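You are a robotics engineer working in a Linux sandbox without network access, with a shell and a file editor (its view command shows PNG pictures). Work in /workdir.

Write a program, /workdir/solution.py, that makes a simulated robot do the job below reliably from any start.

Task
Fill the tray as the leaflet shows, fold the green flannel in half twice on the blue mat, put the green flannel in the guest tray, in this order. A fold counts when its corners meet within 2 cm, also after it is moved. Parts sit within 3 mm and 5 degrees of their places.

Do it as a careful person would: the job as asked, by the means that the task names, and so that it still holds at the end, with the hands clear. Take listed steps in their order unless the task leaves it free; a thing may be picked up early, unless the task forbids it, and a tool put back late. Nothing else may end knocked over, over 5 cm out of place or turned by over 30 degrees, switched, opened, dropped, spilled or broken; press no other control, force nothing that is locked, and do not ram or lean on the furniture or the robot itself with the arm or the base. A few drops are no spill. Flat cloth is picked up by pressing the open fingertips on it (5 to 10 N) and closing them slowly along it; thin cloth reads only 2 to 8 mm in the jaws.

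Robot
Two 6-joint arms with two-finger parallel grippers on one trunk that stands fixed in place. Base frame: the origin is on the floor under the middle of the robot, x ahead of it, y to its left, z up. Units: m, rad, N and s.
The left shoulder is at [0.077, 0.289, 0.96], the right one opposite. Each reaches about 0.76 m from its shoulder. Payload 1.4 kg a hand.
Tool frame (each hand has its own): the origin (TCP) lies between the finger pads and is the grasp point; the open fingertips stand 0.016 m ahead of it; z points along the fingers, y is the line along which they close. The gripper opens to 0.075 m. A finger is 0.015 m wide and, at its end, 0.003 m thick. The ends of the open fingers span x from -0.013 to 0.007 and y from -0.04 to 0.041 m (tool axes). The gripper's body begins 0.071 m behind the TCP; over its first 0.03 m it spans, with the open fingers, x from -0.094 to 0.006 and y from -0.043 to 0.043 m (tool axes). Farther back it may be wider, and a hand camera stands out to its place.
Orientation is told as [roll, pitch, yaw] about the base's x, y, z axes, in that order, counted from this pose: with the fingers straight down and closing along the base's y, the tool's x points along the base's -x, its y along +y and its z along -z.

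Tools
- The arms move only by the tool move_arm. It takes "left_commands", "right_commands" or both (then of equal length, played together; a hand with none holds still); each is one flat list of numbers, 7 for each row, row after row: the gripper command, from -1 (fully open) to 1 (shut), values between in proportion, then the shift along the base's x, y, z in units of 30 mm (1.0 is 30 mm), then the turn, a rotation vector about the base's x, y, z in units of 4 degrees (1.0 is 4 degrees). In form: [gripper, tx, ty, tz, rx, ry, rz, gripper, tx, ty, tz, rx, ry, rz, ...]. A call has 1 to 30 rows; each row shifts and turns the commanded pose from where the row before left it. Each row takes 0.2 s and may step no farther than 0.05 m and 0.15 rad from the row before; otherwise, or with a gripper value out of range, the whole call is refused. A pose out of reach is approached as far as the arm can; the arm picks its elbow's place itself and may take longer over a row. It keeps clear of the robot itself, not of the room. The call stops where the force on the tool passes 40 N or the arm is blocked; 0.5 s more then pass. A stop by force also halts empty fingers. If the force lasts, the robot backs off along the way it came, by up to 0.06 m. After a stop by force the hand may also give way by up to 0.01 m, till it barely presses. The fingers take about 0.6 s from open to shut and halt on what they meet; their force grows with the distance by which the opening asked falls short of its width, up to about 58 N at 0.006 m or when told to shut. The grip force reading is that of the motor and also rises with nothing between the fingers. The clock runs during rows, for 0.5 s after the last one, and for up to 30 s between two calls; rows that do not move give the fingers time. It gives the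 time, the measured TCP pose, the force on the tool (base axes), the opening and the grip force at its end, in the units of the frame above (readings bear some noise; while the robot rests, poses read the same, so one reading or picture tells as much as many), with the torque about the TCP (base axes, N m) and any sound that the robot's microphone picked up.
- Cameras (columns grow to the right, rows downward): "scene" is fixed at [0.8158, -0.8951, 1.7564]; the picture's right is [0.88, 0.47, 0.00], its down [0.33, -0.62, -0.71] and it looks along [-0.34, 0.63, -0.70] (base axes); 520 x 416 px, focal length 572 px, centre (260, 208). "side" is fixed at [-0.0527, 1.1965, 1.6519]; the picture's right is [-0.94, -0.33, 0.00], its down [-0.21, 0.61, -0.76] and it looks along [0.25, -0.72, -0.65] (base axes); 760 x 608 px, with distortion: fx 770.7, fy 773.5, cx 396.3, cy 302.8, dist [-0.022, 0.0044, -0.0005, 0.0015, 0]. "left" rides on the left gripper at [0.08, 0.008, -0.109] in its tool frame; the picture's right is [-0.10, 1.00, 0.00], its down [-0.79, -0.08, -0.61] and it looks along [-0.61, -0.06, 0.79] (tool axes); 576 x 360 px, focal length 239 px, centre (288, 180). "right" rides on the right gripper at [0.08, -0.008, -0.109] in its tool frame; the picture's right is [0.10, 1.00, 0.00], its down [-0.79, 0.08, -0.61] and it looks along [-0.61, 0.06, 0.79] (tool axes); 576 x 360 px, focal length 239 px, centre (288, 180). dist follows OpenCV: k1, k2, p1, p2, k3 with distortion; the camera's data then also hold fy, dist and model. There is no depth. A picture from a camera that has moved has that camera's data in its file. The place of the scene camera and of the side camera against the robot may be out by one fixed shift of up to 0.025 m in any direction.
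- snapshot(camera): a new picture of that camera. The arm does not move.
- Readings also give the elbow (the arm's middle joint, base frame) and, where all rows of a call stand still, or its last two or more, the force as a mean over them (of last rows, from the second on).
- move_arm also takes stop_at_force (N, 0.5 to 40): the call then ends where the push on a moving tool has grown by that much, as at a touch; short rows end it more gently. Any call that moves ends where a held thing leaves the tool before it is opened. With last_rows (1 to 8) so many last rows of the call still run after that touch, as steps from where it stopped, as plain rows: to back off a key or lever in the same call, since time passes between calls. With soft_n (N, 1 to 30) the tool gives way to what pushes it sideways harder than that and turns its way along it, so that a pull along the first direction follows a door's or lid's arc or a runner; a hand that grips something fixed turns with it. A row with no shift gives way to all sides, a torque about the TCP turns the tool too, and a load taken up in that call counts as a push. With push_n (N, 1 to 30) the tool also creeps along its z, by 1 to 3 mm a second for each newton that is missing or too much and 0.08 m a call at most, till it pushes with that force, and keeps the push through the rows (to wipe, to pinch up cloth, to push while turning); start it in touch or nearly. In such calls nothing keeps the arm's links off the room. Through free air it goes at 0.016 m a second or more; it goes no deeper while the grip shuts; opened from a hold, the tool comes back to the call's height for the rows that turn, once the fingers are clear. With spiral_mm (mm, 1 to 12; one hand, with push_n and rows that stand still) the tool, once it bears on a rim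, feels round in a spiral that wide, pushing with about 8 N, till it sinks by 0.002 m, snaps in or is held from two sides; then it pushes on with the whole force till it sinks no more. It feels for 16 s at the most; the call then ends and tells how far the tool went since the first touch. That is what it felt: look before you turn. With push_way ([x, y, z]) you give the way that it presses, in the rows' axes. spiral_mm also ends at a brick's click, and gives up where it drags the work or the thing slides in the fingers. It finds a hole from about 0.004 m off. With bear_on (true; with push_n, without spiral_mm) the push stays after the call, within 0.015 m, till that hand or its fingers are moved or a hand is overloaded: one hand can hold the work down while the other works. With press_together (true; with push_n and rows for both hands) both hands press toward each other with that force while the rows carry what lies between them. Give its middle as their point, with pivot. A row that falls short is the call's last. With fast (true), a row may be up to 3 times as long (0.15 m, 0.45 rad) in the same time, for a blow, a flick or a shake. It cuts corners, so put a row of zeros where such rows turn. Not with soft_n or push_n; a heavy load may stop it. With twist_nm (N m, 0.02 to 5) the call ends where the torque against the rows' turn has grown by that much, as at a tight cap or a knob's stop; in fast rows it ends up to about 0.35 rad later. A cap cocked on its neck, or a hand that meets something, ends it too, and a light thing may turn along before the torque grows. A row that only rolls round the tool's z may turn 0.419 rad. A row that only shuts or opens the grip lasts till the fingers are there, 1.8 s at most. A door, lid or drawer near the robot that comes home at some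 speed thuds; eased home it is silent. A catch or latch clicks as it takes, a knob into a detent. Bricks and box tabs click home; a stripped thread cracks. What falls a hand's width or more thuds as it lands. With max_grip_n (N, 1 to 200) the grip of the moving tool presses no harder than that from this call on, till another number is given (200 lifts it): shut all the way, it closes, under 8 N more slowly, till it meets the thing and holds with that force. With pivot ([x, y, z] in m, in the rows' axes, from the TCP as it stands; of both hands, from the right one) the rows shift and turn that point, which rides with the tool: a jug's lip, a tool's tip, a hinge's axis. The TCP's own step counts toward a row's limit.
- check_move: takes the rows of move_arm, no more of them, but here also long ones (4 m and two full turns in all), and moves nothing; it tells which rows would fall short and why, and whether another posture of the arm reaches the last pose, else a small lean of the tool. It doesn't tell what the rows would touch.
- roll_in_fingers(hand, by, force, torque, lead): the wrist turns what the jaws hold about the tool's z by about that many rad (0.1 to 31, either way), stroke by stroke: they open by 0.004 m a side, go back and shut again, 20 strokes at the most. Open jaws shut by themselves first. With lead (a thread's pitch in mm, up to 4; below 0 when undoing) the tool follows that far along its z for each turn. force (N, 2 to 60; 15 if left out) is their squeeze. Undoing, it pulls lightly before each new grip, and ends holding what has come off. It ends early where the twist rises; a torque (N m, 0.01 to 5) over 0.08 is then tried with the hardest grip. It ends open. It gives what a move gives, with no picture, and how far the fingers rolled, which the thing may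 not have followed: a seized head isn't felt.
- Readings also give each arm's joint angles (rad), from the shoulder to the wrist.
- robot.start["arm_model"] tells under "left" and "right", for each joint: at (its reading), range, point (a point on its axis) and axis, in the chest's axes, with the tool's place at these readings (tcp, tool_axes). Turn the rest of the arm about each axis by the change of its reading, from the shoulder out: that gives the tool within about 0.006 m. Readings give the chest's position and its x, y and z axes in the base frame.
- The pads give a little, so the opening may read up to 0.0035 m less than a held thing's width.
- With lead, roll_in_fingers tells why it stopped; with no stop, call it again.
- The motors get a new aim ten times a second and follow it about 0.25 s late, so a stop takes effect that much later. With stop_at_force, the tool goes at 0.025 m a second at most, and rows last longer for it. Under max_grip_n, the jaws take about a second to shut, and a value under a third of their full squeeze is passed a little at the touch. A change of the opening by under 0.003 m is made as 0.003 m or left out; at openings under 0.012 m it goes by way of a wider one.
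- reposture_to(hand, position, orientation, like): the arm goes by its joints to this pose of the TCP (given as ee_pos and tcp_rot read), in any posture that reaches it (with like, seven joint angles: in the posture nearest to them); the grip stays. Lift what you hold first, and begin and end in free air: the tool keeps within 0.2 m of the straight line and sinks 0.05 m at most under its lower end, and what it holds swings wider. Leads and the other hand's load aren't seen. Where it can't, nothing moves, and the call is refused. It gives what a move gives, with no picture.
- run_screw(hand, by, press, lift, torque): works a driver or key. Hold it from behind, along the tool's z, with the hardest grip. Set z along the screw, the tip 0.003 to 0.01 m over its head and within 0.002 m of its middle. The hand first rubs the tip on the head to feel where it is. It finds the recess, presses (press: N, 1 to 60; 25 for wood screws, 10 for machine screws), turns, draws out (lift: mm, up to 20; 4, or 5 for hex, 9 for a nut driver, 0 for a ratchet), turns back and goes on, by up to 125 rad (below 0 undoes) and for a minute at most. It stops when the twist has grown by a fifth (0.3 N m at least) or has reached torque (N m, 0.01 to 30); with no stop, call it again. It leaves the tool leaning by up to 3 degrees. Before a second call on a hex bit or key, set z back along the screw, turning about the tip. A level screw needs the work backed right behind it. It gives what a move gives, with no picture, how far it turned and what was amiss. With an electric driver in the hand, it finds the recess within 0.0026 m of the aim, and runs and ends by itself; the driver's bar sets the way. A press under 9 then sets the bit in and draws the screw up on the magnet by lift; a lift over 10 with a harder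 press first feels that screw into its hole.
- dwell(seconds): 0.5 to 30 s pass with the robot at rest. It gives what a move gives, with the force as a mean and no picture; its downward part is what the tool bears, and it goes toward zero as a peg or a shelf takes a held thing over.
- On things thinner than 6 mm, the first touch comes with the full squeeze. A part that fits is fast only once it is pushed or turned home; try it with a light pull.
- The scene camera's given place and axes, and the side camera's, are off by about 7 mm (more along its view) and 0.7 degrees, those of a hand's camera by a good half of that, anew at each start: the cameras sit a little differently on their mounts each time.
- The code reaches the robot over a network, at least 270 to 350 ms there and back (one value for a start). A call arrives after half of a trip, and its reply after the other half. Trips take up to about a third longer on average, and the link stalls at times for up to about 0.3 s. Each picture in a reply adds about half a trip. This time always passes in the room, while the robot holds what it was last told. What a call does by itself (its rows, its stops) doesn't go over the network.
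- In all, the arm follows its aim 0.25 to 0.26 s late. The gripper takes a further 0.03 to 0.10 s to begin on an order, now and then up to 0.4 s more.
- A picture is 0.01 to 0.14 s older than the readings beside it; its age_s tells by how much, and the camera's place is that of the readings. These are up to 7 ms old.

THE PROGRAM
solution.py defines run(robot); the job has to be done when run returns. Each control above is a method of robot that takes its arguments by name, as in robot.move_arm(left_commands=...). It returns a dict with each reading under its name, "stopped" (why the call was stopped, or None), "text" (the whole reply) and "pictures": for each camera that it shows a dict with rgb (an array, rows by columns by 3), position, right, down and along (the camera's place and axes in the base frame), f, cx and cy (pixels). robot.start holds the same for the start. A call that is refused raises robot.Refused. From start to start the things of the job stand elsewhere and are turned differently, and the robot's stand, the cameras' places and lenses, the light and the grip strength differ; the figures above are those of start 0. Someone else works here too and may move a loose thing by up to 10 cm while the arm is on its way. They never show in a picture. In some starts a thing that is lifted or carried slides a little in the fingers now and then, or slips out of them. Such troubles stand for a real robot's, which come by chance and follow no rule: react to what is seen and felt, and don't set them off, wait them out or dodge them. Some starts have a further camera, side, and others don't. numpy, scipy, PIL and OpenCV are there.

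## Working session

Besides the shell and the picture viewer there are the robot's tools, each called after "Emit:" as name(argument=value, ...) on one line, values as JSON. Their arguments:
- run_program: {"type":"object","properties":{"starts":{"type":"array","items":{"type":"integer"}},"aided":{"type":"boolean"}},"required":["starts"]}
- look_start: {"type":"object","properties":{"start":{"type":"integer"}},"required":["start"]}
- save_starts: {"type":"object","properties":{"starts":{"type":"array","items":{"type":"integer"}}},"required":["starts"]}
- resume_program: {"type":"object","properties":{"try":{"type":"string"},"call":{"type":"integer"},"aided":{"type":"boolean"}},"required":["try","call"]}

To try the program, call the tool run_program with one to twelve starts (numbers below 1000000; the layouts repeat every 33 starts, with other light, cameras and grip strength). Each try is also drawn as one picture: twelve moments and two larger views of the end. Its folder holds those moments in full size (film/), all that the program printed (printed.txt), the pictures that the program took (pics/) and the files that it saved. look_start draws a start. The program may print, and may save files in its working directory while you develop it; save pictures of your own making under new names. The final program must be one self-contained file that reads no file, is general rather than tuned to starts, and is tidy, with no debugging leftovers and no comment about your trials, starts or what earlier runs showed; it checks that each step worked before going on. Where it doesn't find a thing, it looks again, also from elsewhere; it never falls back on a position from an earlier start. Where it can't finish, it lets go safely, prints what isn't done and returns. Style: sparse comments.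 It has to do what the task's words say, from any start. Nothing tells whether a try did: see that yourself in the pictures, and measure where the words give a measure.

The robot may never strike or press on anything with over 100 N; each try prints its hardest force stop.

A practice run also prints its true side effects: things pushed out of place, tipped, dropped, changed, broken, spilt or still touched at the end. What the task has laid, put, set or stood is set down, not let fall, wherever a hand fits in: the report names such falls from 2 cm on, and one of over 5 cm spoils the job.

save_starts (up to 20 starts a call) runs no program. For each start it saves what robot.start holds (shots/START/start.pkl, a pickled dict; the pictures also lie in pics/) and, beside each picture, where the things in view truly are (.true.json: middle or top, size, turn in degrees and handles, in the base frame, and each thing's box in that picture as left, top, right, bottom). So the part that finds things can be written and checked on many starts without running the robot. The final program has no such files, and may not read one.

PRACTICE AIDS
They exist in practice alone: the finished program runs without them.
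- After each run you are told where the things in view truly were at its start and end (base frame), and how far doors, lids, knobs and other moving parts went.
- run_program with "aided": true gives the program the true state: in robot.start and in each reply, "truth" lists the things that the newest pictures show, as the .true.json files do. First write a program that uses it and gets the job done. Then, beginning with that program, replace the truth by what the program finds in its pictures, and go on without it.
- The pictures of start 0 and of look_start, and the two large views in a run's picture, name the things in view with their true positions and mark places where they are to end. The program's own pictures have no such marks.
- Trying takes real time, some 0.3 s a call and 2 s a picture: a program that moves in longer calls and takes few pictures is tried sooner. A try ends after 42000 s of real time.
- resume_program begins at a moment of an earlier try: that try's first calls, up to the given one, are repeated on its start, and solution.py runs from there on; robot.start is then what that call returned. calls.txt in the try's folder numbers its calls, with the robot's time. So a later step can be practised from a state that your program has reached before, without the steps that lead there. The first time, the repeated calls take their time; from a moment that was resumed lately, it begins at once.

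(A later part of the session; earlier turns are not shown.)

```bash
cd /workdir && cat src/z10.py src/z0.py src/dev.py
```

```text
TUNE = dict(xr=0.033, xl=0.039, yr=-0.008, yl=0.003, y2=0.036, d3=0.045, roll=0.55, z=0.02, open=0.022,
            start=-0.075, tr=-0.4, tl=0.2, ease=0.012, w2=0.06, roll2=0.15)
RNG = np.random.default_rng(1)
def rel(rig, ids):
    c = corners(rig)[ids]
    return mm(c[1:, :2] - c[0, :2]) + ' z' + mm(c[:, 2] - TABLE) + ' max ' + mm(norm(c[:, None, :2] - c[:, :2]).max())
def worst(rig):
    c = corners(rig)[:, :2]; return norm(c[:, None] - c).max()
def peeks(f, arm, spot, heading, tag, ids, ways):
    target = at(spot, f.floor(spot + 0.02 * towards(heading)) + 0.012); ns = []
    for off, tilt in ways:
        v = f.peek([arm], target, heading + off, tilt); ns.append(v and v.n)
    say('peek', tag, *ns, 'ids', *ids)
class Lab(Flannel):
    tests = {0.26: 1, 0.285: 1}
    def bottoms(self):
        self.rig.picture('scene')
        if not flannel(): return None
        c = corners(self.rig); R, L = tip_of(self.right.pose), tip_of(self.left.pose); r, l = norm(c - R).argmin(), norm(c - L).argmin()
        if (r - l) % 2 == 0 or max(norm(c[r] - R), norm(c[l] - L)) > 0.04: return None
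        return c[(2 * r - l) % 4] - at(R, TABLE), c[(2 * l - r) % 4] - at(L, TABLE), L - R
    def lay(self, span, hang, origin=None):
        Flannel.lay(self, span, hang, origin)
        b = self.bottoms()
        def tell(b): say('LAY', mm(hang), TUNE['start'], TUNE['tr'], TUNE['tl'], mm(b[0] + [.19, 0, 0]), mm(b[1] + [.19, 0, 0]), mm(norm(b[1] + b[2] - b[0])))
        if b is None: return
        tell(b)
        if not self.tests[hang]: return
        self.tests[hang] -= 1; keep = dict(TUNE)
        good = abs(norm(b[1] + b[2] - b[0]) - SHEET) < 0.008
        try:
            for start, tr, tl in ((-0.025, 0, 0), (-0.065, 0, 0), (-0.025, -0.4, 0.2), (-0.075, -0.8, 0.0), (-0.04, 0.35, -0.2), (-0.075, -0.4, 0.2)):
                TUNE.update(start=start, tr=tr, tl=tl)
                Flannel.lay(self, span, hang, origin); b = self.bottoms()
                if b is None: break
                tell(b)
        finally: TUNE.update(keep)
    def edge_pinch(self, spot, out, top, roll, width):
        for sign in sorted((1, -1), key=lambda s: abs(wrap(bearing(-s * left_of(out)) - 0.7))):
            heading = bearing(-sign * left_of(out))
            pose = self.pinch_pose(self.left, spot, heading, top, roll=sign * roll, width=width)
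            if pose: return pose, heading, sign
        raise Trouble('no edge pinch')
    def hop(self, quad, style, release, width):
        left = self.left
        ahead = unit(quad[1] - quad[0] + quad[2] - quad[3]); along = left_of(ahead); more = 0.0
        out, rim = dict(near=(-ahead, quad[0] + 0.045 * along), close=(-ahead, quad[0] + 0.028 * along), far=(ahead, (quad[1] + quad[2]) / 2), spine=(along, (quad[2] + quad[3]) / 2),
                        apex=(unit(ahead + along), quad[2] - 0.004 * (ahead + along)))[style]
        if style == 'apex': more = 0.05
        spot = rim - (width / 2 - 0.0115) * out
        pose, heading, sign = self.edge_pinch(spot, out, 0.011, 0.2, width)
        shift = width / 2 - 0.0075
        self.take(left, pose, width, force=8.0, shift=at(-shift * out, 0))
        note('packet taken', self)
        w = left.opening
        self.carry({left: [at(spot - x * out, TABLE + z) for x, z in ((shift, 0.045), (0.06 + more / 2, 0.12), (0.08 + more / 2, 0.18 + more))]}, pace=0.02)
        centre = np.maximum(self.station + [0.1, 0.1], [0.4, 0])
        turn_by = -bearing(ahead); R = rz(turn_by)[:2, :2]; out2 = R @ out
        origin = centre + ((rim - quad.mean(0)) @ left_of(out)) * left_of(out2)
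        path = ((-0.094 - more / 2, 0.175 + more), (-0.094 - more / 2, 0.135 + more), (-0.051 - more / 2, 0.115 + more), (-0.001 + more / 3, 0.065), (0.014 + more / 2, 0.04))
        points = [at(origin + a * out2, TABLE + z) for a, z in path]
        self.carry({left: points[:1]}, {left: heading + turn_by}, pace=0.025, rest=2)
        note('over bay', self)
        self.carry({left: points[1:]}, pace=0.015)
        end = origin + (0.018 + more / 2) * out2
        if release == 'rolled':
            def glide(*path): self.glide({left: [self.rolled(left, at(end + a * out2, TABLE + z), heading + turn_by, 0.55 * sign) for a, z in path]}, 0.012)
            glide((0.004, 0.03)); self.jaws([left], left.opening + 0.02, 4); glide((0.039, 0.038), (0.046, 0.056))
            self.move({left: [at(tip_of(left.aimed()), TABLE + 0.1)]})
        else:
            self.carry({left: [at(end + 0.006 * out2 * (release == 'high'), TABLE + (0.022 if release == 'plain' else 0.042))]}, pace=0.015)
            self.let_go(left, width=0.06)
        return w, centre
    def relay(self, quad, B):
        left = self.left
        ahead = unit(quad[1] - quad[0] + quad[2] - quad[3]); along = left_of(ahead); heading = bearing(ahead)
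        spot = quad[0] + 0.06 * ahead + 0.022 * along
        self.take(left, self.pinch_pose(left, spot, heading, 0.02), 0.06, force=4.0, shift=at(0.026 * along, 0))
        note('top half taken', self); w = left.opening
        end = B + 0.055 * ahead + 0.04 * along
        def glide(*path): self.glide({left: [self.rolled(left, at(end + a * along, TABLE + z), heading, -roll) for a, z, roll in path]}, 0.015)
        glide((0.025, 0.05, 0), (0.04, 0.085, 0.3), (0.012, 0.055, 0.55), (0, 0.034, 0.55))
        self.jaws([left], left.opening + 0.018, 4)
        glide((-0.035, 0.042, 0.55), (-0.04, 0.06, 0.55)); self.rise(left)
        return w

def one_round(f, ends):
    rig = f.rig
    below = f.fold_once(ends)
    held = [a for a in DEV['log'] if a[0] == 'down'][-1]
    T, T2 = (norm(held[2] - tip_of(held[3][h][0])).argmin() for h in ('right', 'left'))
    ids = [(2 * T - T2) % 4, T, (2 * T2 - T) % 4, T2]
    ways = ((0, 0.15), (0.5, 0.8))
    peeks(f, f.left, below[1], -np.pi / 4, 'F1', ids[2:], ways)
    peeks(f, f.right, below[0], np.pi / 4, 'F1', ids[:2], ways)
    rig.park(f.right)
    q = f.survey(0.008).quad()
    c = corners(rig)[ids]; say('F1 T-B', mm(c[1] - c[0]), "T'-B'", mm(c[3] - c[2]), 'B moved', mm(c[[0, 2], :2] - below), 'quad', mm(q - c[0, :2]))
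    if max(norm((c[1] - c[0])[:2]), norm((c[3] - c[2])[:2])) > 0.026: return
    save_rig(rig, DEV['tray'])
    TUNE['roll2'], TUNE['w2'] = [(0.15, 0.06), (0.15, 0.06), (0.25, 0.06), (0.15, 0.072)][RNG.integers(4)]
    f.fold_again(q)
    def measure(tag, y):
        q = f.survey(0.014, (y - f.station[1] - 0.06,)).quad(); say(tag, rel(rig, ids), 'quad', mm(q - corners(rig)[ids[0], :2]))
        f.loose = q[0]
        if RNG.random() < 0.6:
            f.make_way(); peeks(f, f.right, q[0], np.pi / 4, 'F2', ids, [(0, 0.15), (RNG.uniform(0.2, 0.8), 0.9), (RNG.uniform(-0.8, -0.1), 0.9)][RNG.integers(2):]); rig.park(f.right)
        return q
    q = measure(f"F2 {TUNE['roll2']} {TUNE['w2']}", q[0][1] + 0.08)
    relays = 0
    for k in range(8):
        c = corners(rig)[ids]; before = rel(rig, ids)
        if worst(rig) > 0.045 or DEV['t'] > UNTIL + 60: return
        if relays < 2 and (np.ptp(c[:, 1]) > 0.019 or c[:, 2].max() > TABLE + 0.042):
            relays += 1; w = f.relay(q, c[0, :2])
            q = measure(f'RELAY w{w * 1e3:.1f} {before} =>', q[0][1] + 0.08); continue
        if worst(rig) > 0.034: return
        style = RNG.choice(['near', 'close', 'far', 'spine', 'apex'], p=[.34, .14, .26, .14, .12])
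        release = RNG.choice(['plain', 'high', 'rolled']) if style in ('near', 'close') else 'plain'
        width = float(RNG.choice([0.075, 0.062])) if style in ('near', 'close') else 0.075
        try: w, centre = f.hop(q, style, release, width)
        except Trouble as e:
            say('hop failed', style, e)
            if 'no edge' in str(e): continue
            raise
        q = measure(f'HOP {style} {release} {mm(width)} w{w * 1e3:.1f} {before} =>', centre[1])
UNTIL = 1150
def cloth_lab(rig):
    global RNG
    f = Lab(rig)
    RNG = np.random.default_rng(int(rig.world.tray[0] * 1e6))
    say('station', f.station, f.mat_corner)
    tries, o = 0, None
    while DEV['t'] < UNTIL:
        try:
            if o is None or not o.near_edge(): o = f.survey(0.005 + 0.005 * f.folds, more=True)
            ends = o.near_edge(); note('SURVEY', f, ends and [c.tip - f.station for c in ends], o.area / SHEET ** 2)
            if ends is None or tries > 2 or f.folds:
                tries = 0; o = f.spread(o); continue
            tries += 1; o = None
            if not f.corner_pinch(f.right, ends[0]):
                f.hand_over(ends[0]); note('handed over', f); continue
            one_round(f, ends); tries = 0
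        except Trouble as e:
            note('TROUBLE', f, str(e), [t.name for t in traceback.extract_tb(e.__traceback__)[1:5]]); o = None
            with contextlib.suppress(Trouble): f.recover()
def fake_fill(rig):
    tray = Fixtures(rig.world)
    for part in kit(tray):
        part.put(part.seat, tray); rig.things.append(part)
    return rig
def run(robot):
    cloth_lab(fake_fill(begin(robot)))

def flannel(): return true_of('green flannel')
def tell(tag=''):
    t = flannel()
    say(tag, t and {k: t[k] for k in ('centre', 'own_corners', 'top_z', 'lies_open') if k in t})
def begin(robot):
    rig = Rig(robot)
    for t in robot.start.get('truth') or []:
        if t['name'] == 'blue mat': DEV['tray'] = np.array(t.get('top', t.get('centre'))) - [0.025, 0.425, 0]
    rig.first = get_bearings(rig); rig.first = None
    say('world', rig.world.tray, rig.world.mat, DEV.get('tray'))
    return rig
def corners(rig): return np.array([mine(rig, c) for c in flannel()['own_corners']])
def mm(a):
    if isinstance(a, (list, tuple)): return '[' + ' '.join(mm(b) for b in a) + ']'
    if isinstance(a, np.ndarray): return '(' + ','.join(mm(b) for b in a) + ')'
    return '%.0f' % (a * 1000) if isinstance(a, float) else str(a)
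def note(tag, f, *a):
    rig = f.rig
    if 'taken' in tag or 'picked' in tag or tag in ('down', 'down2', 'over bay', 'reopening', 'stretched'): rig.picture('scene')
    out = [tag] + [mm(b) for b in a]
    if flannel():
        c = corners(rig); out += ['| T', mm(c - [0, 0, TABLE]), 'open', flannel().get('lies_open')]
        DEV.setdefault('log', []).append((tag, a, c, {h: (arm.pose, arm.opening) for h, arm in rig.arms.items()}))
        pickle.dump(DEV['log'], open('notes.pkl', 'wb'))
        for arm in rig.arms.values():
            if arm.grip > .9 and arm.opening > .0005:
                d = c - tip_of(arm.pose); k = norm(d).argmin(); out += ['|', arm.hand[0], k, mm(d[k]), 'w%.1f' % (arm.opening * 1000)]
    say(*out)
def spread_of(rig):
    c = corners(rig)[:, :2]
    return mm(np.array([norm(c[i] - c[j]) for i, j in ((0, 1), (1, 2), (2, 3), (3, 0), (0, 2), (1, 3))]))
def resume(robot, path):
    rig, DEV['tray'] = load_rig(robot, '/workdir/runs/' + path)
    return rig


# ---- development hooks
import pickle, time, traceback, atexit
np.set_printoptions(precision=4, suppress=True, linewidth=170)
LOG = []
def say(*a):
    with open('say.txt', 'a') as f: print(f'[{DEV["n"]} {DEV["t"]:.0f}s]', *a, file=f)
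DEV = dict(n=0, t=0.0, truth=None, views=0)
_call, _picture, _place = Rig.call, Rig.picture, Rig.place_view
def call_(self, control, **kw):
    r = _call(self, control, **kw); DEV['n'] += 1; DEV['t'] = r['t']; DEV['text'] = r['text']
    if r['stopped'] or 'out of reach' in r['text']:
        say('STOP', r['stopped'], [l for l in r['text'].split('\n') if 'reach' in l or 'sound' in l or 'heard' in l], {h: tip_of(a.pose).round(3) for h, a in self.arms.items() if a.grip > .9})
    return r
class Spy:
    def __init__(s, robot): s.r = robot; s.start = robot.start; s.Refused = robot.Refused; DEV['truth'] = robot.start.get('truth')
    def __getattr__(s, n): return getattr(s.r, n)
    def snapshot(s, camera):
        r = s.r.snapshot(camera=camera); DEV['n'] += 1; DEV['truth'] = r.get('truth'); return r
def picture_(self, camera):
    v = _picture(self, camera); v.n = DEV['n']; v.truth = DEV['truth']; v.camera = camera
    if camera not in self.arms: keep(v)
    return v
def keep(v):
    d = {k: w for k, w in v.__dict__.items() if k not in ('colour', 'light', 'blue', 'rgb', 'free', 'hues', 'maps')}
    d['png'] = cv2.imencode('.png', v.rgb)[1]
    with open('views.pkl', 'ab') as f: pickle.dump(d, f)
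def place_(self, v):
    _place(self, v); v.world = (self.world.tray.copy(), self.world.mat.copy()); v.cast = np.median(self.casts[v.camera], 0) if self.casts.get(v.camera) else np.zeros(2); keep(v); return v
Rig.call, Rig.picture, Rig.place_view = call_, picture_, place_
def true_of(name):
    return next((t for t in DEV['truth'] or [] if t['name'] == name and 'centre' in t), None)
_run = run
def run(robot):
    t = time.process_time()
    try: _run(Spy(robot))
    except Exception:
        say(traceback.format_exc())
    say('cpu', time.process_time() - t)

def rebuild(name): return object.__new__(globals()[name])
class Saver(pickle.Pickler):
    def persistent_id(s, o):
        if isinstance(o, type) and globals().get(o.__name__) is o and o.__module__ == Rig.__module__: return o.__name__
        for n in ('TUBE', 'DISH', 'SOAP', 'POT', 'CANDLE', 'LID'):
            if o is globals().get(n, s): return n
        if isinstance(o, Spy): return 'robot'
def save_rig(rig, extra=None):
    with open(f'rig_{DEV["n"]}.pkl', 'wb') as f: Saver(f).dump((rig, extra, DEV['n']))
def load_rig(robot, path):
    u = type('U', (pickle.Unpickler,), {'persistent_load': lambda s, n: robot if n == 'robot' else globals()[n]})(open(path, 'rb'))
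    rig, extra, DEV['n'] = u.load()
    return rig, extra
def mine(rig, p):
    """true point -> my frame"""
    t = DEV['tray']
    return np.asarray(p, float) + at(rig.world.tray[:2] - t[:2], 0)
```

Emit:
run_program(starts=[1,3,4,7,12,13,14,16,17,19,27,31], aided=true)

```text
start 1: the program ran to its end; ended at 1327 s after 528 calls; force stops 0; side effects: none; picture: runs/047_start1/film.png
truly, at the start (base frame, m): green mini bottle middle [0.536, -0.273, 0.781], turned -89.0 degrees; orange mini bottle middle [0.63, -0.428, 0.781], turned -82.0 degrees; pink mini bottle middle [0.675, -0.314, 0.781], turned 114.0 degrees; mini toothpaste middle [0.674, -0.256, 0.782], turned -103.0 degrees; teal dish middle [0.369, -0.289, 0.749], turned 71.0 degrees; lilac soap middle [0.467, -0.291, 0.751], turned -112.0 degrees; china pot middle [0.523, -0.386, 0.762], turned 83.0 degrees; red votive candle middle [0.706, -0.375, 0.754], turned -124.0 degrees; bamboo lid middle [0.424, -0.379, 0.753], turned 77.0 degrees; green flannel middle [0.526, 0.249, 0.764], its own corners [[0.609, 0.267, 0.748], [0.528, 0.223, 0.743], [0.589, 0.216, 0.75], [0.437, 0.372, 0.743]], 21% lying open; blue mat top [0.53, 0.325, 0.74], turned 90.0 degrees; guest tray top [0.448, -0.1, 0.748], turned -90.0 degrees; guest tray middle [0.505, -0.1, 0.754], turned -90.0 degrees
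truly, at the end (base frame, m): green mini bottle middle [0.536, -0.273, 0.781], turned -89.0 degrees; orange mini bottle middle [0.63, -0.428, 0.781], turned -82.0 degrees; pink mini bottle middle [0.675, -0.314, 0.781], turned 114.0 degrees; mini toothpaste middle [0.674, -0.256, 0.782], turned -103.0 degrees; teal dish middle [0.369, -0.289, 0.749], turned 71.0 degrees; lilac soap middle [0.467, -0.291, 0.751], turned -112.0 degrees; china pot middle [0.523, -0.386, 0.762], turned 83.0 degrees; red votive candle middle [0.706, -0.375, 0.754], turned -124.0 degrees; bamboo lid middle [0.424, -0.379, 0.753], turned 77.0 degrees; green flannel middle [0.575, 0.298, 0.756], its own corners [[0.516, 0.164, 0.746], [0.527, 0.375, 0.743], [0.633, 0.423, 0.747], [0.472, 0.237, 0.745]], 33% lying open; blue mat top [0.53, 0.325, 0.74], turned 90.0 degrees; guest tray top [0.448, -0.1, 0.748], turned -90.0 degrees; folded pink t-shirt middle [0.496, 0.711, 0.79], turned -90.0 degrees; folded cream t-shirt middle [0.499, 0.704, 0.77], turned -89.0 degrees; folded blue t-shirt middle [0.503, 0.708, 0.75], turned -91.0 degrees

start 3: the program ran to its end; ended at 1294 s after 506 calls; force stops 0; side effects: none; picture: runs/047_start3/film.png
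truly, at the start (base frame, m): green mini bottle middle [0.484, -0.226, 0.781], turned -106.0 degrees; orange mini bottle middle [0.643, -0.179, 0.781], turned -116.0 degrees; pink mini bottle middle [0.521, -0.284, 0.781], turned 127.0 degrees; mini toothpaste middle [0.503, -0.145, 0.782], turned 132.0 degrees; teal dish middle [0.284, -0.184, 0.749], turned 84.0 degrees; lilac soap middle [0.408, -0.198, 0.751], turned 70.0 degrees; china pot middle [0.403, -0.285, 0.762], turned 55.0 degrees; red votive candle middle [0.594, -0.28, 0.754], turned -142.0 degrees; bamboo lid middle [0.311, -0.315, 0.753], turned 77.0 degrees; green flannel middle [0.446, 0.345, 0.764], its own corners [[0.556, 0.386, 0.745], [0.446, 0.31, 0.744], [0.504, 0.294, 0.744], [0.371, 0.486, 0.749]], 23% lying open; blue mat top [0.48, 0.425, 0.74], turned 90.0 degrees; guest tray top [0.398, 0.0, 0.748], turned -90.0 degrees; guest tray middle [0.455, 0.0, 0.754], turned -90.0 degrees
truly, at the end (base frame, m): green mini bottle middle [0.484, -0.226, 0.781], turned -106.0 degrees; orange mini bottle middle [0.643, -0.179, 0.781], turned -116.0 degrees; pink mini bottle middle [0.521, -0.284, 0.781], turned 127.0 degrees; mini toothpaste middle [0.503, -0.145, 0.782], turned 132.0 degrees; teal dish middle [0.284, -0.184, 0.749], turned 84.0 degrees; lilac soap middle [0.408, -0.198, 0.751], turned 70.0 degrees; china pot middle [0.403, -0.285, 0.762], turned 55.0 degrees; red votive candle middle [0.594, -0.28, 0.754], turned -142.0 degrees; bamboo lid middle [0.311, -0.315, 0.753], turned 77.0 degrees; green flannel middle [0.4, 0.285, 0.754], its own corners [[0.325, 0.203, 0.753], [0.324, 0.218, 0.766], [0.326, 0.218, 0.743], [0.339, 0.218, 0.749]], 27% lying open; blue mat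 top [0.48, 0.425, 0.74], turned 90.0 degrees; guest tray top [0.398, 0.0, 0.748], turned -90.0 degrees; folded pink t-shirt middle [0.446, 0.811, 0.79], turned -90.0 degrees; folded cream t-shirt middle [0.449, 0.804, 0.77], turned -89.0 degrees; folded blue t-shirt middle [0.453, 0.808, 0.75], turned -91.0 degrees

start 4: the program ran to its end; ended at 1258 s after 501 calls; force stops 0; side effects: none; picture: runs/047_start4/film.png
truly, at the start (base frame, m): green mini bottle middle [0.486, -0.259, 0.781], turned 156.0 degrees; orange mini bottle middle [0.667, -0.344, 0.781], turned 94.0 degrees; pink mini bottle middle [0.305, -0.247, 0.781], turned -176.0 degrees; mini toothpaste middle [0.657, -0.404, 0.782], turned -177.0 degrees; teal dish middle [0.395, -0.266, 0.749], turned 89.0 degrees; lilac soap middle [0.43, -0.352, 0.751], turned 29.0 degrees; china pot middle [0.601, -0.32, 0.762], turned 166.0 degrees; red votive candle middle [0.512, -0.409, 0.754], turned 168.0 degrees; bamboo lid middle [0.345, -0.372, 0.753], turned -112.0 degrees; green flannel middle [0.526, 0.157, 0.764], its own corners [[0.612, 0.175, 0.749], [0.527, 0.133, 0.743], [0.583, 0.119, 0.752], [0.439, 0.28, 0.743]], 21% lying open; blue mat top [0.48, 0.325, 0.74], turned 90.0 degrees; guest tray top [0.398, -0.1, 0.748], turned -90.0 degrees; guest tray middle [0.455, -0.1, 0.754], turned -90.0 degrees
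truly, at the end (base frame, m): green mini bottle middle [0.486, -0.259, 0.781], turned 156.0 degrees; orange mini bottle middle [0.667, -0.344, 0.781], turned 94.0 degrees; pink mini bottle middle [0.305, -0.247, 0.781], turned -176.0 degrees; mini toothpaste middle [0.657, -0.404, 0.782], turned -177.0 degrees; teal dish middle [0.395, -0.266, 0.749], turned 89.0 degrees; lilac soap middle [0.43, -0.352, 0.751], turned 29.0 degrees; china pot middle [0.601, -0.32, 0.762], turned 166.0 degrees; red votive candle middle [0.512, -0.409, 0.754], turned 168.0 degrees; bamboo lid middle [0.345, -0.372, 0.753], turned -112.0 degrees; green flannel middle [0.384, 0.22, 0.754], its own corners [[0.308, 0.14, 0.756], [0.306, 0.151, 0.761], [0.305, 0.159, 0.743], [0.318, 0.153, 0.749]], 27% lying open; blue mat top [0.48, 0.325, 0.74], turned 90.0 degrees; guest tray top [0.398, -0.1, 0.748], turned -90.0 degrees; guest tray middle [0.455, -0.1, 0.754], turned -90.0 degrees

start 7: the program ran to its end; ended at 1187 s after 462 calls; force stops 0; side effects: none; picture: runs/047_start7/film.png
truly, at the start (base frame, m): green mini bottle middle [0.667, -0.256, 0.781], turned -39.0 degrees; orange mini bottle middle [0.58, -0.226, 0.781], turned 162.0 degrees; pink mini bottle middle [0.5, -0.281, 0.781], turned -25.0 degrees; mini toothpaste middle [0.609, -0.151, 0.782], turned -127.0 degrees; teal dish middle [0.317, -0.201, 0.749], turned -65.0 degrees; lilac soap middle [0.43, -0.175, 0.751], turned -160.0 degrees; china pot middle [0.425, -0.293, 0.762], turned 87.0 degrees; red votive candle middle [0.537, -0.146, 0.754], turned 8.0 degrees; bamboo lid middle [0.326, -0.327, 0.753], turned 17.0 degrees; green flannel middle [0.475, 0.352, 0.765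], its own corners [[0.536, 0.399, 0.766], [0.483, 0.331, 0.743], [0.54, 0.358, 0.756], [0.369, 0.447, 0.743]], 23% lying open; blue mat top [0.48, 0.425, 0.74], turned 90.0 degrees; guest tray top [0.398, 0.0, 0.748], turned -90.0 degrees; guest tray middle [0.455, 0.0, 0.754], turned -90.0 degrees
truly, at the end (base frame, m): green mini bottle middle [0.667, -0.256, 0.781], turned -39.0 degrees; orange mini bottle middle [0.58, -0.226, 0.781], turned 162.0 degrees; pink mini bottle middle [0.5, -0.281, 0.781], turned -25.0 degrees; mini toothpaste middle [0.609, -0.151, 0.782], turned -127.0 degrees; teal dish middle [0.317, -0.201, 0.749], turned -65.0 degrees; lilac soap middle [0.43, -0.175, 0.751], turned -160.0 degrees; china pot middle [0.425, -0.293, 0.762], turned 87.0 degrees; red votive candle middle [0.537, -0.146, 0.754], turned 8.0 degrees; bamboo lid middle [0.326, -0.327, 0.753], turned 17.0 degrees; green flannel middle [0.469, 0.347, 0.748], its own corners [[0.334, 0.507, 0.743], [0.593, 0.472, 0.773], [0.439, 0.241, 0.747], [0.349, 0.19, 0.749]], 72% lying open; blue mat top [0.48, 0.425, 0.74], turned 90.0 degrees; guest tray top [0.398, 0.0, 0.748], turned -90.0 degrees; yellow t-shirt middle [0.782, 0.585, 0.764], its own corners (two of the hem, then the upper outer ends) [[0.756, 0.537, 0.742], [0.725, 0.603, 0.742], [0.751, 0.633, 0.741], [0.839, 0.506, 0.746]], the middle of its top edge [0.778, 0.636, 0.75], 26% lying open; folded cream t-shirt middle [0.449, 0.804, 0.77], turned -89.0 degrees; folded pink t-shirt middle [0.445, 0.811, 0.79], turned -90.0 degrees; folded blue t-shirt middle [0.452, 0.808, 0.75], turned -91.0 degrees

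start 12: the program ran to its end; ended at 1213 s after 486 calls; force stops 0; side effects: none; picture: runs/047_start12/film.png
truly, at the start (base frame, m): green mini bottle middle [0.662, -0.234, 0.781], turned 101.0 degrees; orange mini bottle middle [0.652, -0.401, 0.781], turned 58.0 degrees; pink mini bottle middle [0.419, -0.261, 0.781], turned -14.0 degrees; mini toothpaste middle [0.638, -0.32, 0.782], turned -108.0 degrees; teal dish middle [0.34, -0.301, 0.749], turned -118.0 degrees; lilac soap middle [0.525, -0.303, 0.751], turned 129.0 degrees; china pot middle [0.424, -0.345, 0.762], turned -96.0 degrees; red votive candle middle [0.583, -0.392, 0.754], turned 95.0 degrees; bamboo lid middle [0.342, -0.4, 0.753], turned -4.0 degrees; green flannel middle [0.451, 0.213, 0.764], its own corners [[0.535, 0.236, 0.745], [0.454, 0.188, 0.743], [0.514, 0.18, 0.757], [0.36, 0.333, 0.743]], 21% lying open; blue mat top [0.48, 0.325, 0.74], turned 90.0 degrees; guest tray top [0.398, -0.1, 0.748], turned -90.0 degrees; guest tray middle [0.455, -0.1, 0.754], turned -90.0 degrees
truly, at the end (base frame, m): green mini bottle middle [0.662, -0.234, 0.781], turned 101.0 degrees; orange mini bottle middle [0.652, -0.401, 0.781], turned 58.0 degrees; pink mini bottle middle [0.419, -0.261, 0.781], turned -14.0 degrees; mini toothpaste middle [0.638, -0.32, 0.782], turned -108.0 degrees; teal dish middle [0.34, -0.301, 0.749], turned -118.0 degrees; lilac soap middle [0.525, -0.303, 0.751], turned 129.0 degrees; china pot middle [0.424, -0.345, 0.762], turned -96.0 degrees; red votive candle middle [0.583, -0.392, 0.754], turned 95.0 degrees; bamboo lid middle [0.342, -0.4, 0.753], turned -4.0 degrees; green flannel middle [0.413, 0.232, 0.755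], its own corners [[0.349, 0.168, 0.78], [0.332, 0.153, 0.768], [0.345, 0.167, 0.745], [0.353, 0.158, 0.747]], 27% lying open; blue mat top [0.48, 0.325, 0.74], turned 90.0 degrees; guest tray top [0.398, -0.1, 0.748], turned -90.0 degrees; folded pink t-shirt middle [0.446, 0.711, 0.79], turned -90.0 degrees; folded cream t-shirt middle [0.449, 0.704, 0.77], turned -89.0 degrees; folded blue t-shirt middle [0.453, 0.708, 0.75], turned -91.0 degrees

start 13: the program ran to its end; ended at 1238 s after 489 calls; force stops 0; side effects: none; picture: runs/047_start13/film.png
truly, at the start (base frame, m): green mini bottle middle [0.488, -0.256, 0.781], turned -69.0 degrees; orange mini bottle middle [0.558, -0.349, 0.781], turned 58.0 degrees; pink mini bottle middle [0.65, -0.319, 0.781], turned 6.0 degrees; mini toothpaste middle [0.643, -0.375, 0.782], turned 177.0 degrees; teal dish middle [0.397, -0.277, 0.749], turned -149.0 degrees; lilac soap middle [0.649, -0.258, 0.751], turned 170.0 degrees; china pot middle [0.472, -0.384, 0.762], turned -154.0 degrees; red votive candle middle [0.547, -0.27, 0.754], turned 103.0 degrees; bamboo lid middle [0.37, -0.378, 0.753], turned -172.0 degrees; green flannel middle [0.568, 0.205, 0.764], its own corners [[0.653, 0.219, 0.745], [0.57, 0.179, 0.743], [0.625, 0.158, 0.752], [0.48, 0.327, 0.743]], 22% lying open; blue mat top [0.53, 0.325, 0.74], turned 90.0 degrees; guest tray top [0.448, -0.1, 0.748], turned -90.0 degrees; guest tray middle [0.505, -0.1, 0.754], turned -90.0 degrees
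truly, at the end (base frame, m): green mini bottle middle [0.488, -0.256, 0.781], turned -69.0 degrees; orange mini bottle middle [0.558, -0.349, 0.781], turned 58.0 degrees; pink mini bottle middle [0.65, -0.319, 0.781], turned 6.0 degrees; mini toothpaste middle [0.643, -0.375, 0.782], turned 177.0 degrees; teal dish middle [0.397, -0.277, 0.749], turned -149.0 degrees; lilac soap middle [0.649, -0.258, 0.751], turned 170.0 degrees; china pot middle [0.472, -0.384, 0.762], turned -154.0 degrees; red votive candle middle [0.547, -0.27, 0.754], turned 103.0 degrees; bamboo lid middle [0.37, -0.378, 0.753], turned -172.0 degrees; green flannel middle [0.478, 0.239, 0.753], its own corners [[0.397, 0.166, 0.749], [0.408, 0.167, 0.755], [0.399, 0.186, 0.762], [0.396, 0.165, 0.743]], 26% lying open; blue mat top [0.53, 0.325, 0.74], turned 90.0 degrees; guest tray top [0.448, -0.1, 0.748], turned -90.0 degrees; folded pink t-shirt middle [0.496, 0.711, 0.79], turned -90.0 degrees; folded cream t-shirt middle [0.499, 0.704, 0.77], turned -89.0 degrees; folded blue t-shirt middle [0.503, 0.708, 0.75], turned -91.0 degrees

start 14: the program ran to its end; ended at 1188 s after 468 calls; force stops 0; side effects: none; picture: runs/047_start14/film.png
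truly, at the start (base frame, m): green mini bottle middle [0.493, -0.27, 0.781], turned 44.0 degrees; orange mini bottle middle [0.632, -0.248, 0.781], turned -66.0 degrees; pink mini bottle middle [0.412, -0.263, 0.781], turned -133.0 degrees; mini toothpaste middle [0.359, -0.259, 0.782], turned 18.0 degrees; teal dish middle [0.255, -0.175, 0.749], turned -85.0 degrees; lilac soap middle [0.351, -0.166, 0.751], turned -73.0 degrees; china pot middle [0.438, -0.202, 0.762], turned 179.0 degrees; red votive candle middle [0.52, -0.198, 0.754], turned -72.0 degrees; bamboo lid middle [0.292, -0.282, 0.753], turned 86.0 degrees; green flannel middle [0.42, 0.279, 0.763], its own corners [[0.503, 0.301, 0.744], [0.423, 0.254, 0.743], [0.488, 0.253, 0.749], [0.329, 0.399, 0.743]], 22% lying open; blue mat top [0.43, 0.425, 0.74], turned 90.0 degrees; guest tray top [0.348, 0.0, 0.748], turned -90.0 degrees; guest tray middle [0.405, 0.0, 0.754], turned -90.0 degrees; leaflet middle [0.724, 0.009, 0.873], turned -83.0 degrees
truly, at the end (base frame, m): green mini bottle middle [0.493, -0.27, 0.781], turned 44.0 degrees; orange mini bottle middle [0.632, -0.248, 0.781], turned -66.0 degrees; pink mini bottle middle [0.412, -0.263, 0.781], turned -133.0 degrees; mini toothpaste middle [0.359, -0.259, 0.782], turned 18.0 degrees; teal dish middle [0.255, -0.175, 0.749], turned -85.0 degrees; lilac soap middle [0.351, -0.166, 0.751], turned -73.0 degrees; china pot middle [0.438, -0.202, 0.762], turned 179.0 degrees; red votive candle middle [0.52, -0.198, 0.754], turned -72.0 degrees; bamboo lid middle [0.292, -0.282, 0.753], turned 86.0 degrees; green flannel middle [0.452, 0.356, 0.754], its own corners [[0.457, 0.307, 0.768], [0.566, 0.485, 0.754], [0.29, 0.344,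 0.762], [0.406, 0.25, 0.743]], 44% lying open; blue mat top [0.43, 0.425, 0.74], turned 90.0 degrees; guest tray top [0.348, 0.0, 0.748], turned -90.0 degrees; folded pink t-shirt middle [0.396, 0.811, 0.79], turned -90.0 degrees; folded cream t-shirt middle [0.399, 0.804, 0.77], turned -89.0 degrees; folded blue t-shirt middle [0.403, 0.808, 0.75], turned -91.0 degrees

start 16: the program ran to its end; ended at 1222 s after 503 calls; force stops 0; side effects: none; picture: runs/047_start16/film.png
truly, at the start (base frame, m): green mini bottle middle [0.665, -0.198, 0.781], turned -11.0 degrees; orange mini bottle middle [0.459, -0.217, 0.781], turned -73.0 degrees; pink mini bottle middle [0.529, -0.358, 0.781], turned 8.0 degrees; mini toothpaste middle [0.636, -0.28, 0.782], turned 115.0 degrees; teal dish middle [0.329, -0.25, 0.749], turned 60.0 degrees; lilac soap middle [0.573, -0.291, 0.751], turned -118.0 degrees; china pot middle [0.426, -0.31, 0.762], turned -31.0 degrees; red votive candle middle [0.527, -0.209, 0.754], turned 121.0 degrees; bamboo lid middle [0.304, -0.346, 0.753], turned 65.0 degrees; green flannel middle [0.431, 0.221, 0.765], its own corners [[0.492, 0.326, 0.744], [0.439, 0.199, 0.743], [0.502, 0.232, 0.753], [0.319, 0.308, 0.743]], 24% lying open; blue mat top [0.48, 0.375, 0.74], turned 90.0 degrees; guest tray top [0.398, -0.05, 0.748], turned -90.0 degrees; guest tray middle [0.455, -0.05, 0.754], turned -90.0 degrees
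truly, at the end (base frame, m): green mini bottle middle [0.665, -0.198, 0.781], turned -11.0 degrees; orange mini bottle middle [0.459, -0.217, 0.781], turned -73.0 degrees; pink mini bottle middle [0.529, -0.358, 0.781], turned 8.0 degrees; mini toothpaste middle [0.636, -0.28, 0.782], turned 115.0 degrees; teal dish middle [0.329, -0.25, 0.749], turned 60.0 degrees; lilac soap middle [0.573, -0.291, 0.751], turned -118.0 degrees; china pot middle [0.426, -0.31, 0.762], turned -31.0 degrees; red votive candle middle [0.527, -0.209, 0.754], turned 121.0 degrees; bamboo lid middle [0.304, -0.346, 0.753], turned 65.0 degrees; green flannel middle [0.415, 0.252, 0.752], its own corners [[0.331, 0.186, 0.748], [0.346, 0.175, 0.75], [0.332, 0.191, 0.743], [0.324, 0.204, 0.754]], 27% lying open; blue mat top [0.48, 0.375, 0.74], turned 90.0 degrees; guest tray top [0.398, -0.05, 0.748], turned -90.0 degrees; guest tray middle [0.455, -0.05, 0.754], turned -90.0 degrees

start 17: the program ran to its end; ended at 1200 s after 462 calls; force stops 0; side effects: none; picture: runs/047_start17/film.png
truly, at the start (base frame, m): green mini bottle middle [0.608, -0.195, 0.781], turned 86.0 degrees; orange mini bottle middle [0.545, -0.221, 0.781], turned 28.0 degrees; pink mini bottle middle [0.622, -0.257, 0.781], turned 45.0 degrees; mini toothpaste middle [0.514, -0.142, 0.782], turned -74.0 degrees; teal dish middle [0.34, -0.158, 0.749], turned -102.0 degrees; lilac soap middle [0.443, -0.136, 0.751], turned 40.0 degrees; china pot middle [0.423, -0.246, 0.762], turned -12.0 degrees; red votive candle middle [0.627, -0.104, 0.754], turned -66.0 degrees; bamboo lid middle [0.338, -0.257, 0.753], turned -134.0 degrees; green flannel middle [0.415, 0.357,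 0.763], its own corners [[0.526, 0.358, 0.752], [0.407, 0.325, 0.743], [0.455, 0.3, 0.761], [0.383, 0.503, 0.743]], 23% lying open; blue mat top [0.48, 0.475, 0.74], turned 90.0 degrees; guest tray top [0.398, 0.05, 0.748], turned -90.0 degrees; guest tray middle [0.455, 0.05, 0.754], turned -90.0 degrees
truly, at the end (base frame, m): green mini bottle middle [0.608, -0.195, 0.781], turned 86.0 degrees; orange mini bottle middle [0.545, -0.221, 0.781], turned 28.0 degrees; pink mini bottle middle [0.622, -0.257, 0.781], turned 45.0 degrees; mini toothpaste middle [0.514, -0.142, 0.782], turned -74.0 degrees; teal dish middle [0.34, -0.158, 0.749], turned -102.0 degrees; lilac soap middle [0.443, -0.136, 0.751], turned 40.0 degrees; china pot middle [0.423, -0.246, 0.762], turned -12.0 degrees; red votive candle middle [0.627, -0.104, 0.754], turned -66.0 degrees; bamboo lid middle [0.338, -0.257, 0.753], turned -134.0 degrees; green flannel middle [0.436, 0.382, 0.745], its own corners [[0.474, 0.227, 0.749], [0.279, 0.238, 0.744], [0.307, 0.555, 0.747], [0.52, 0.52, 0.749]], 82% lying open; blue mat top [0.48, 0.475, 0.74], turned 90.0 degrees; guest tray top [0.398, 0.05, 0.748], turned -90.0 degrees; folded pink t-shirt middle [0.446, 0.861, 0.79], turned -90.0 degrees; folded cream t-shirt middle [0.449, 0.854, 0.77], turned -89.0 degrees; folded blue t-shirt middle [0.453, 0.858, 0.75], turned -91.0 degrees

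start 19: the program ran to its end; ended at 1425 s after 536 calls; force stops 0; side effects: none; picture: runs/047_start19/film.png
truly, at the start (base frame, m): green mini bottle middle [0.356, -0.378, 0.781], turned 49.0 degrees; orange mini bottle middle [0.526, -0.308, 0.781], turned -173.0 degrees; pink mini bottle middle [0.415, -0.385, 0.781], turned -98.0 degrees; mini toothpaste middle [0.541, -0.244, 0.782], turned -72.0 degrees; teal dish middle [0.312, -0.28, 0.749], turned -98.0 degrees; lilac soap middle [0.439, -0.316, 0.751], turned -93.0 degrees; china pot middle [0.615, -0.345, 0.762], turned -156.0 degrees; red votive candle middle [0.444, -0.247, 0.754], turned 174.0 degrees; bamboo lid middle [0.516, -0.367, 0.753], turned -84.0 degrees; green flannel middle [0.422, 0.2, 0.763], its own corners [[0.506, 0.278, 0.743], [0.437, 0.168, 0.743], [0.488, 0.17, 0.753], [0.308, 0.301, 0.743]], 24% lying open; blue mat top [0.48, 0.325, 0.74], turned 90.0 degrees; guest tray top [0.398, -0.1, 0.748], turned -90.0 degrees; guest tray middle [0.455, -0.1, 0.754], turned -90.0 degrees
truly, at the end (base frame, m): green mini bottle middle [0.356, -0.378, 0.781], turned 49.0 degrees; orange mini bottle middle [0.526, -0.308, 0.781], turned -173.0 degrees; pink mini bottle middle [0.415, -0.385, 0.781], turned -98.0 degrees; mini toothpaste middle [0.541, -0.244, 0.782], turned -72.0 degrees; teal dish middle [0.312, -0.28, 0.749], turned -98.0 degrees; lilac soap middle [0.439, -0.316, 0.751], turned -93.0 degrees; china pot middle [0.615, -0.345, 0.762], turned -156.0 degrees; red votive candle middle [0.444, -0.247, 0.754], turned 174.0 degrees; bamboo lid middle [0.516, -0.367, 0.753], turned -84.0 degrees; green flannel middle [0.564, 0.292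, 0.755], its own corners [[0.477, 0.188, 0.744], [0.605, 0.397, 0.743], [0.562, 0.409, 0.75], [0.605, 0.119, 0.747]], 35% lying open; blue mat top [0.48, 0.325, 0.74], turned 90.0 degrees; guest tray top [0.398, -0.1, 0.748], turned -90.0 degrees; folded pink t-shirt middle [0.446, 0.711, 0.79], turned -90.0 degrees; folded cream t-shirt middle [0.449, 0.704, 0.77], turned -89.0 degrees; folded blue t-shirt middle [0.453, 0.708, 0.75], turned -91.0 degrees

start 27: the program ran to its end; ended at 1270 s after 491 calls; force stops 1, the hardest at 40 N; side effects: none; picture: runs/047_start27/film.png
truly, at the start (base frame, m): green mini bottle middle [0.369, -0.141, 0.781], turned -86.0 degrees; orange mini bottle middle [0.456, -0.22, 0.781], turned -81.0 degrees; pink mini bottle middle [0.615, -0.047, 0.781], turned -59.0 degrees; mini toothpaste middle [0.502, -0.093, 0.782], turned 25.0 degrees; teal dish middle [0.268, -0.084, 0.749], turned -86.0 degrees; lilac soap middle [0.364, -0.084, 0.751], turned 11.0 degrees; china pot middle [0.363, -0.213, 0.762], turned -14.0 degrees; red votive candle middle [0.519, -0.161, 0.754], turned 90.0 degrees; bamboo lid middle [0.247, -0.189, 0.753], turned 98.0 degrees; green flannel middle [0.411, 0.392, 0.765], its own corners [[0.489, 0.431, 0.749], [0.426, 0.362, 0.744], [0.474, 0.364, 0.762], [0.29, 0.483, 0.744]], 22% lying open; blue mat top [0.43, 0.525, 0.74], turned 90.0 degrees; guest tray top [0.348, 0.1, 0.748], turned -90.0 degrees; guest tray middle [0.405, 0.1, 0.754], turned -90.0 degrees
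truly, at the end (base frame, m): green mini bottle middle [0.369, -0.141, 0.781], turned -86.0 degrees; orange mini bottle middle [0.456, -0.22, 0.781], turned -81.0 degrees; pink mini bottle middle [0.615, -0.047, 0.781], turned -59.0 degrees; mini toothpaste middle [0.502, -0.093, 0.782], turned 25.0 degrees; teal dish middle [0.268, -0.084, 0.749], turned -86.0 degrees; lilac soap middle [0.364, -0.084, 0.751], turned 11.0 degrees; china pot middle [0.363, -0.213, 0.762], turned -14.0 degrees; red votive candle middle [0.519, -0.161, 0.754], turned 90.0 degrees; bamboo lid middle [0.247, -0.189, 0.753], turned 98.0 degrees; green flannel middle [0.406, 0.347, 0.754], its own corners [[0.317, 0.293, 0.758], [0.328, 0.276, 0.743], [0.324, 0.289, 0.747], [0.329, 0.277, 0.752]], 26% lying open; blue mat top [0.43, 0.525, 0.74], turned 90.0 degrees; guest tray top [0.348, 0.1, 0.748], turned -90.0 degrees; folded pink t-shirt middle [0.396, 0.911, 0.79], turned -90.0 degrees; folded cream t-shirt middle [0.399, 0.904, 0.77], turned -89.0 degrees

start 31: the program ran to its end; ended at 1289 s after 506 calls; force stops 0; side effects: none; picture: runs/047_start31/film.png
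truly, at the start (base frame, m): green mini bottle middle [0.588, -0.173, 0.781], turned -10.0 degrees; orange mini bottle middle [0.545, -0.077, 0.781], turned 97.0 degrees; pink mini bottle middle [0.664, -0.101, 0.781], turned 84.0 degrees; mini toothpaste middle [0.676, 0.07, 0.782], turned 18.0 degrees; teal dish middle [0.339, -0.072, 0.749], turned -15.0 degrees; lilac soap middle [0.489, -0.175, 0.751], turned 145.0 degrees; china pot middle [0.479, -0.091, 0.762], turned -15.0 degrees; red votive candle middle [0.599, -0.119, 0.754], turned -83.0 degrees; bamboo lid middle [0.319, -0.154, 0.753], turned -102.0 degrees; green flannel middle [0.427, 0.426, 0.763], its own corners [[0.511, 0.504, 0.744], [0.443, 0.394, 0.743], [0.493, 0.394, 0.751], [0.313, 0.527, 0.743]], 24% lying open; blue mat top [0.48, 0.525, 0.74], turned 90.0 degrees; guest tray top [0.398, 0.1, 0.748], turned -90.0 degrees; guest tray middle [0.455, 0.1, 0.754], turned -90.0 degrees
truly, at the end (base frame, m): green mini bottle middle [0.588, -0.173, 0.781], turned -10.0 degrees; orange mini bottle middle [0.545, -0.077, 0.781], turned 97.0 degrees; pink mini bottle middle [0.664, -0.101, 0.781], turned 84.0 degrees; mini toothpaste middle [0.676, 0.07, 0.782], turned 18.0 degrees; teal dish middle [0.339, -0.072, 0.749], turned -15.0 degrees; lilac soap middle [0.489, -0.175, 0.751], turned 145.0 degrees; china pot middle [0.479, -0.091, 0.762], turned -15.0 degrees; red votive candle middle [0.599, -0.119, 0.754], turned -83.0 degrees; bamboo lid middle [0.319, -0.154, 0.753], turned -102.0 degrees; green flannel middle [0.406, 0.341, 0.752], its own corners [[0.337, 0.26, 0.75], [0.333, 0.259, 0.743], [0.337, 0.278, 0.762], [0.349, 0.261, 0.756]], 27% lying open; blue mat top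 [0.48, 0.525, 0.74], turned 90.0 degrees; guest tray top [0.398, 0.1, 0.748], turned -90.0 degrees; folded pink t-shirt middle [0.445, 0.911, 0.79], turned -90.0 degrees; folded cream t-shirt middle [0.449, 0.904, 0.77], turned -89.0 degrees
```

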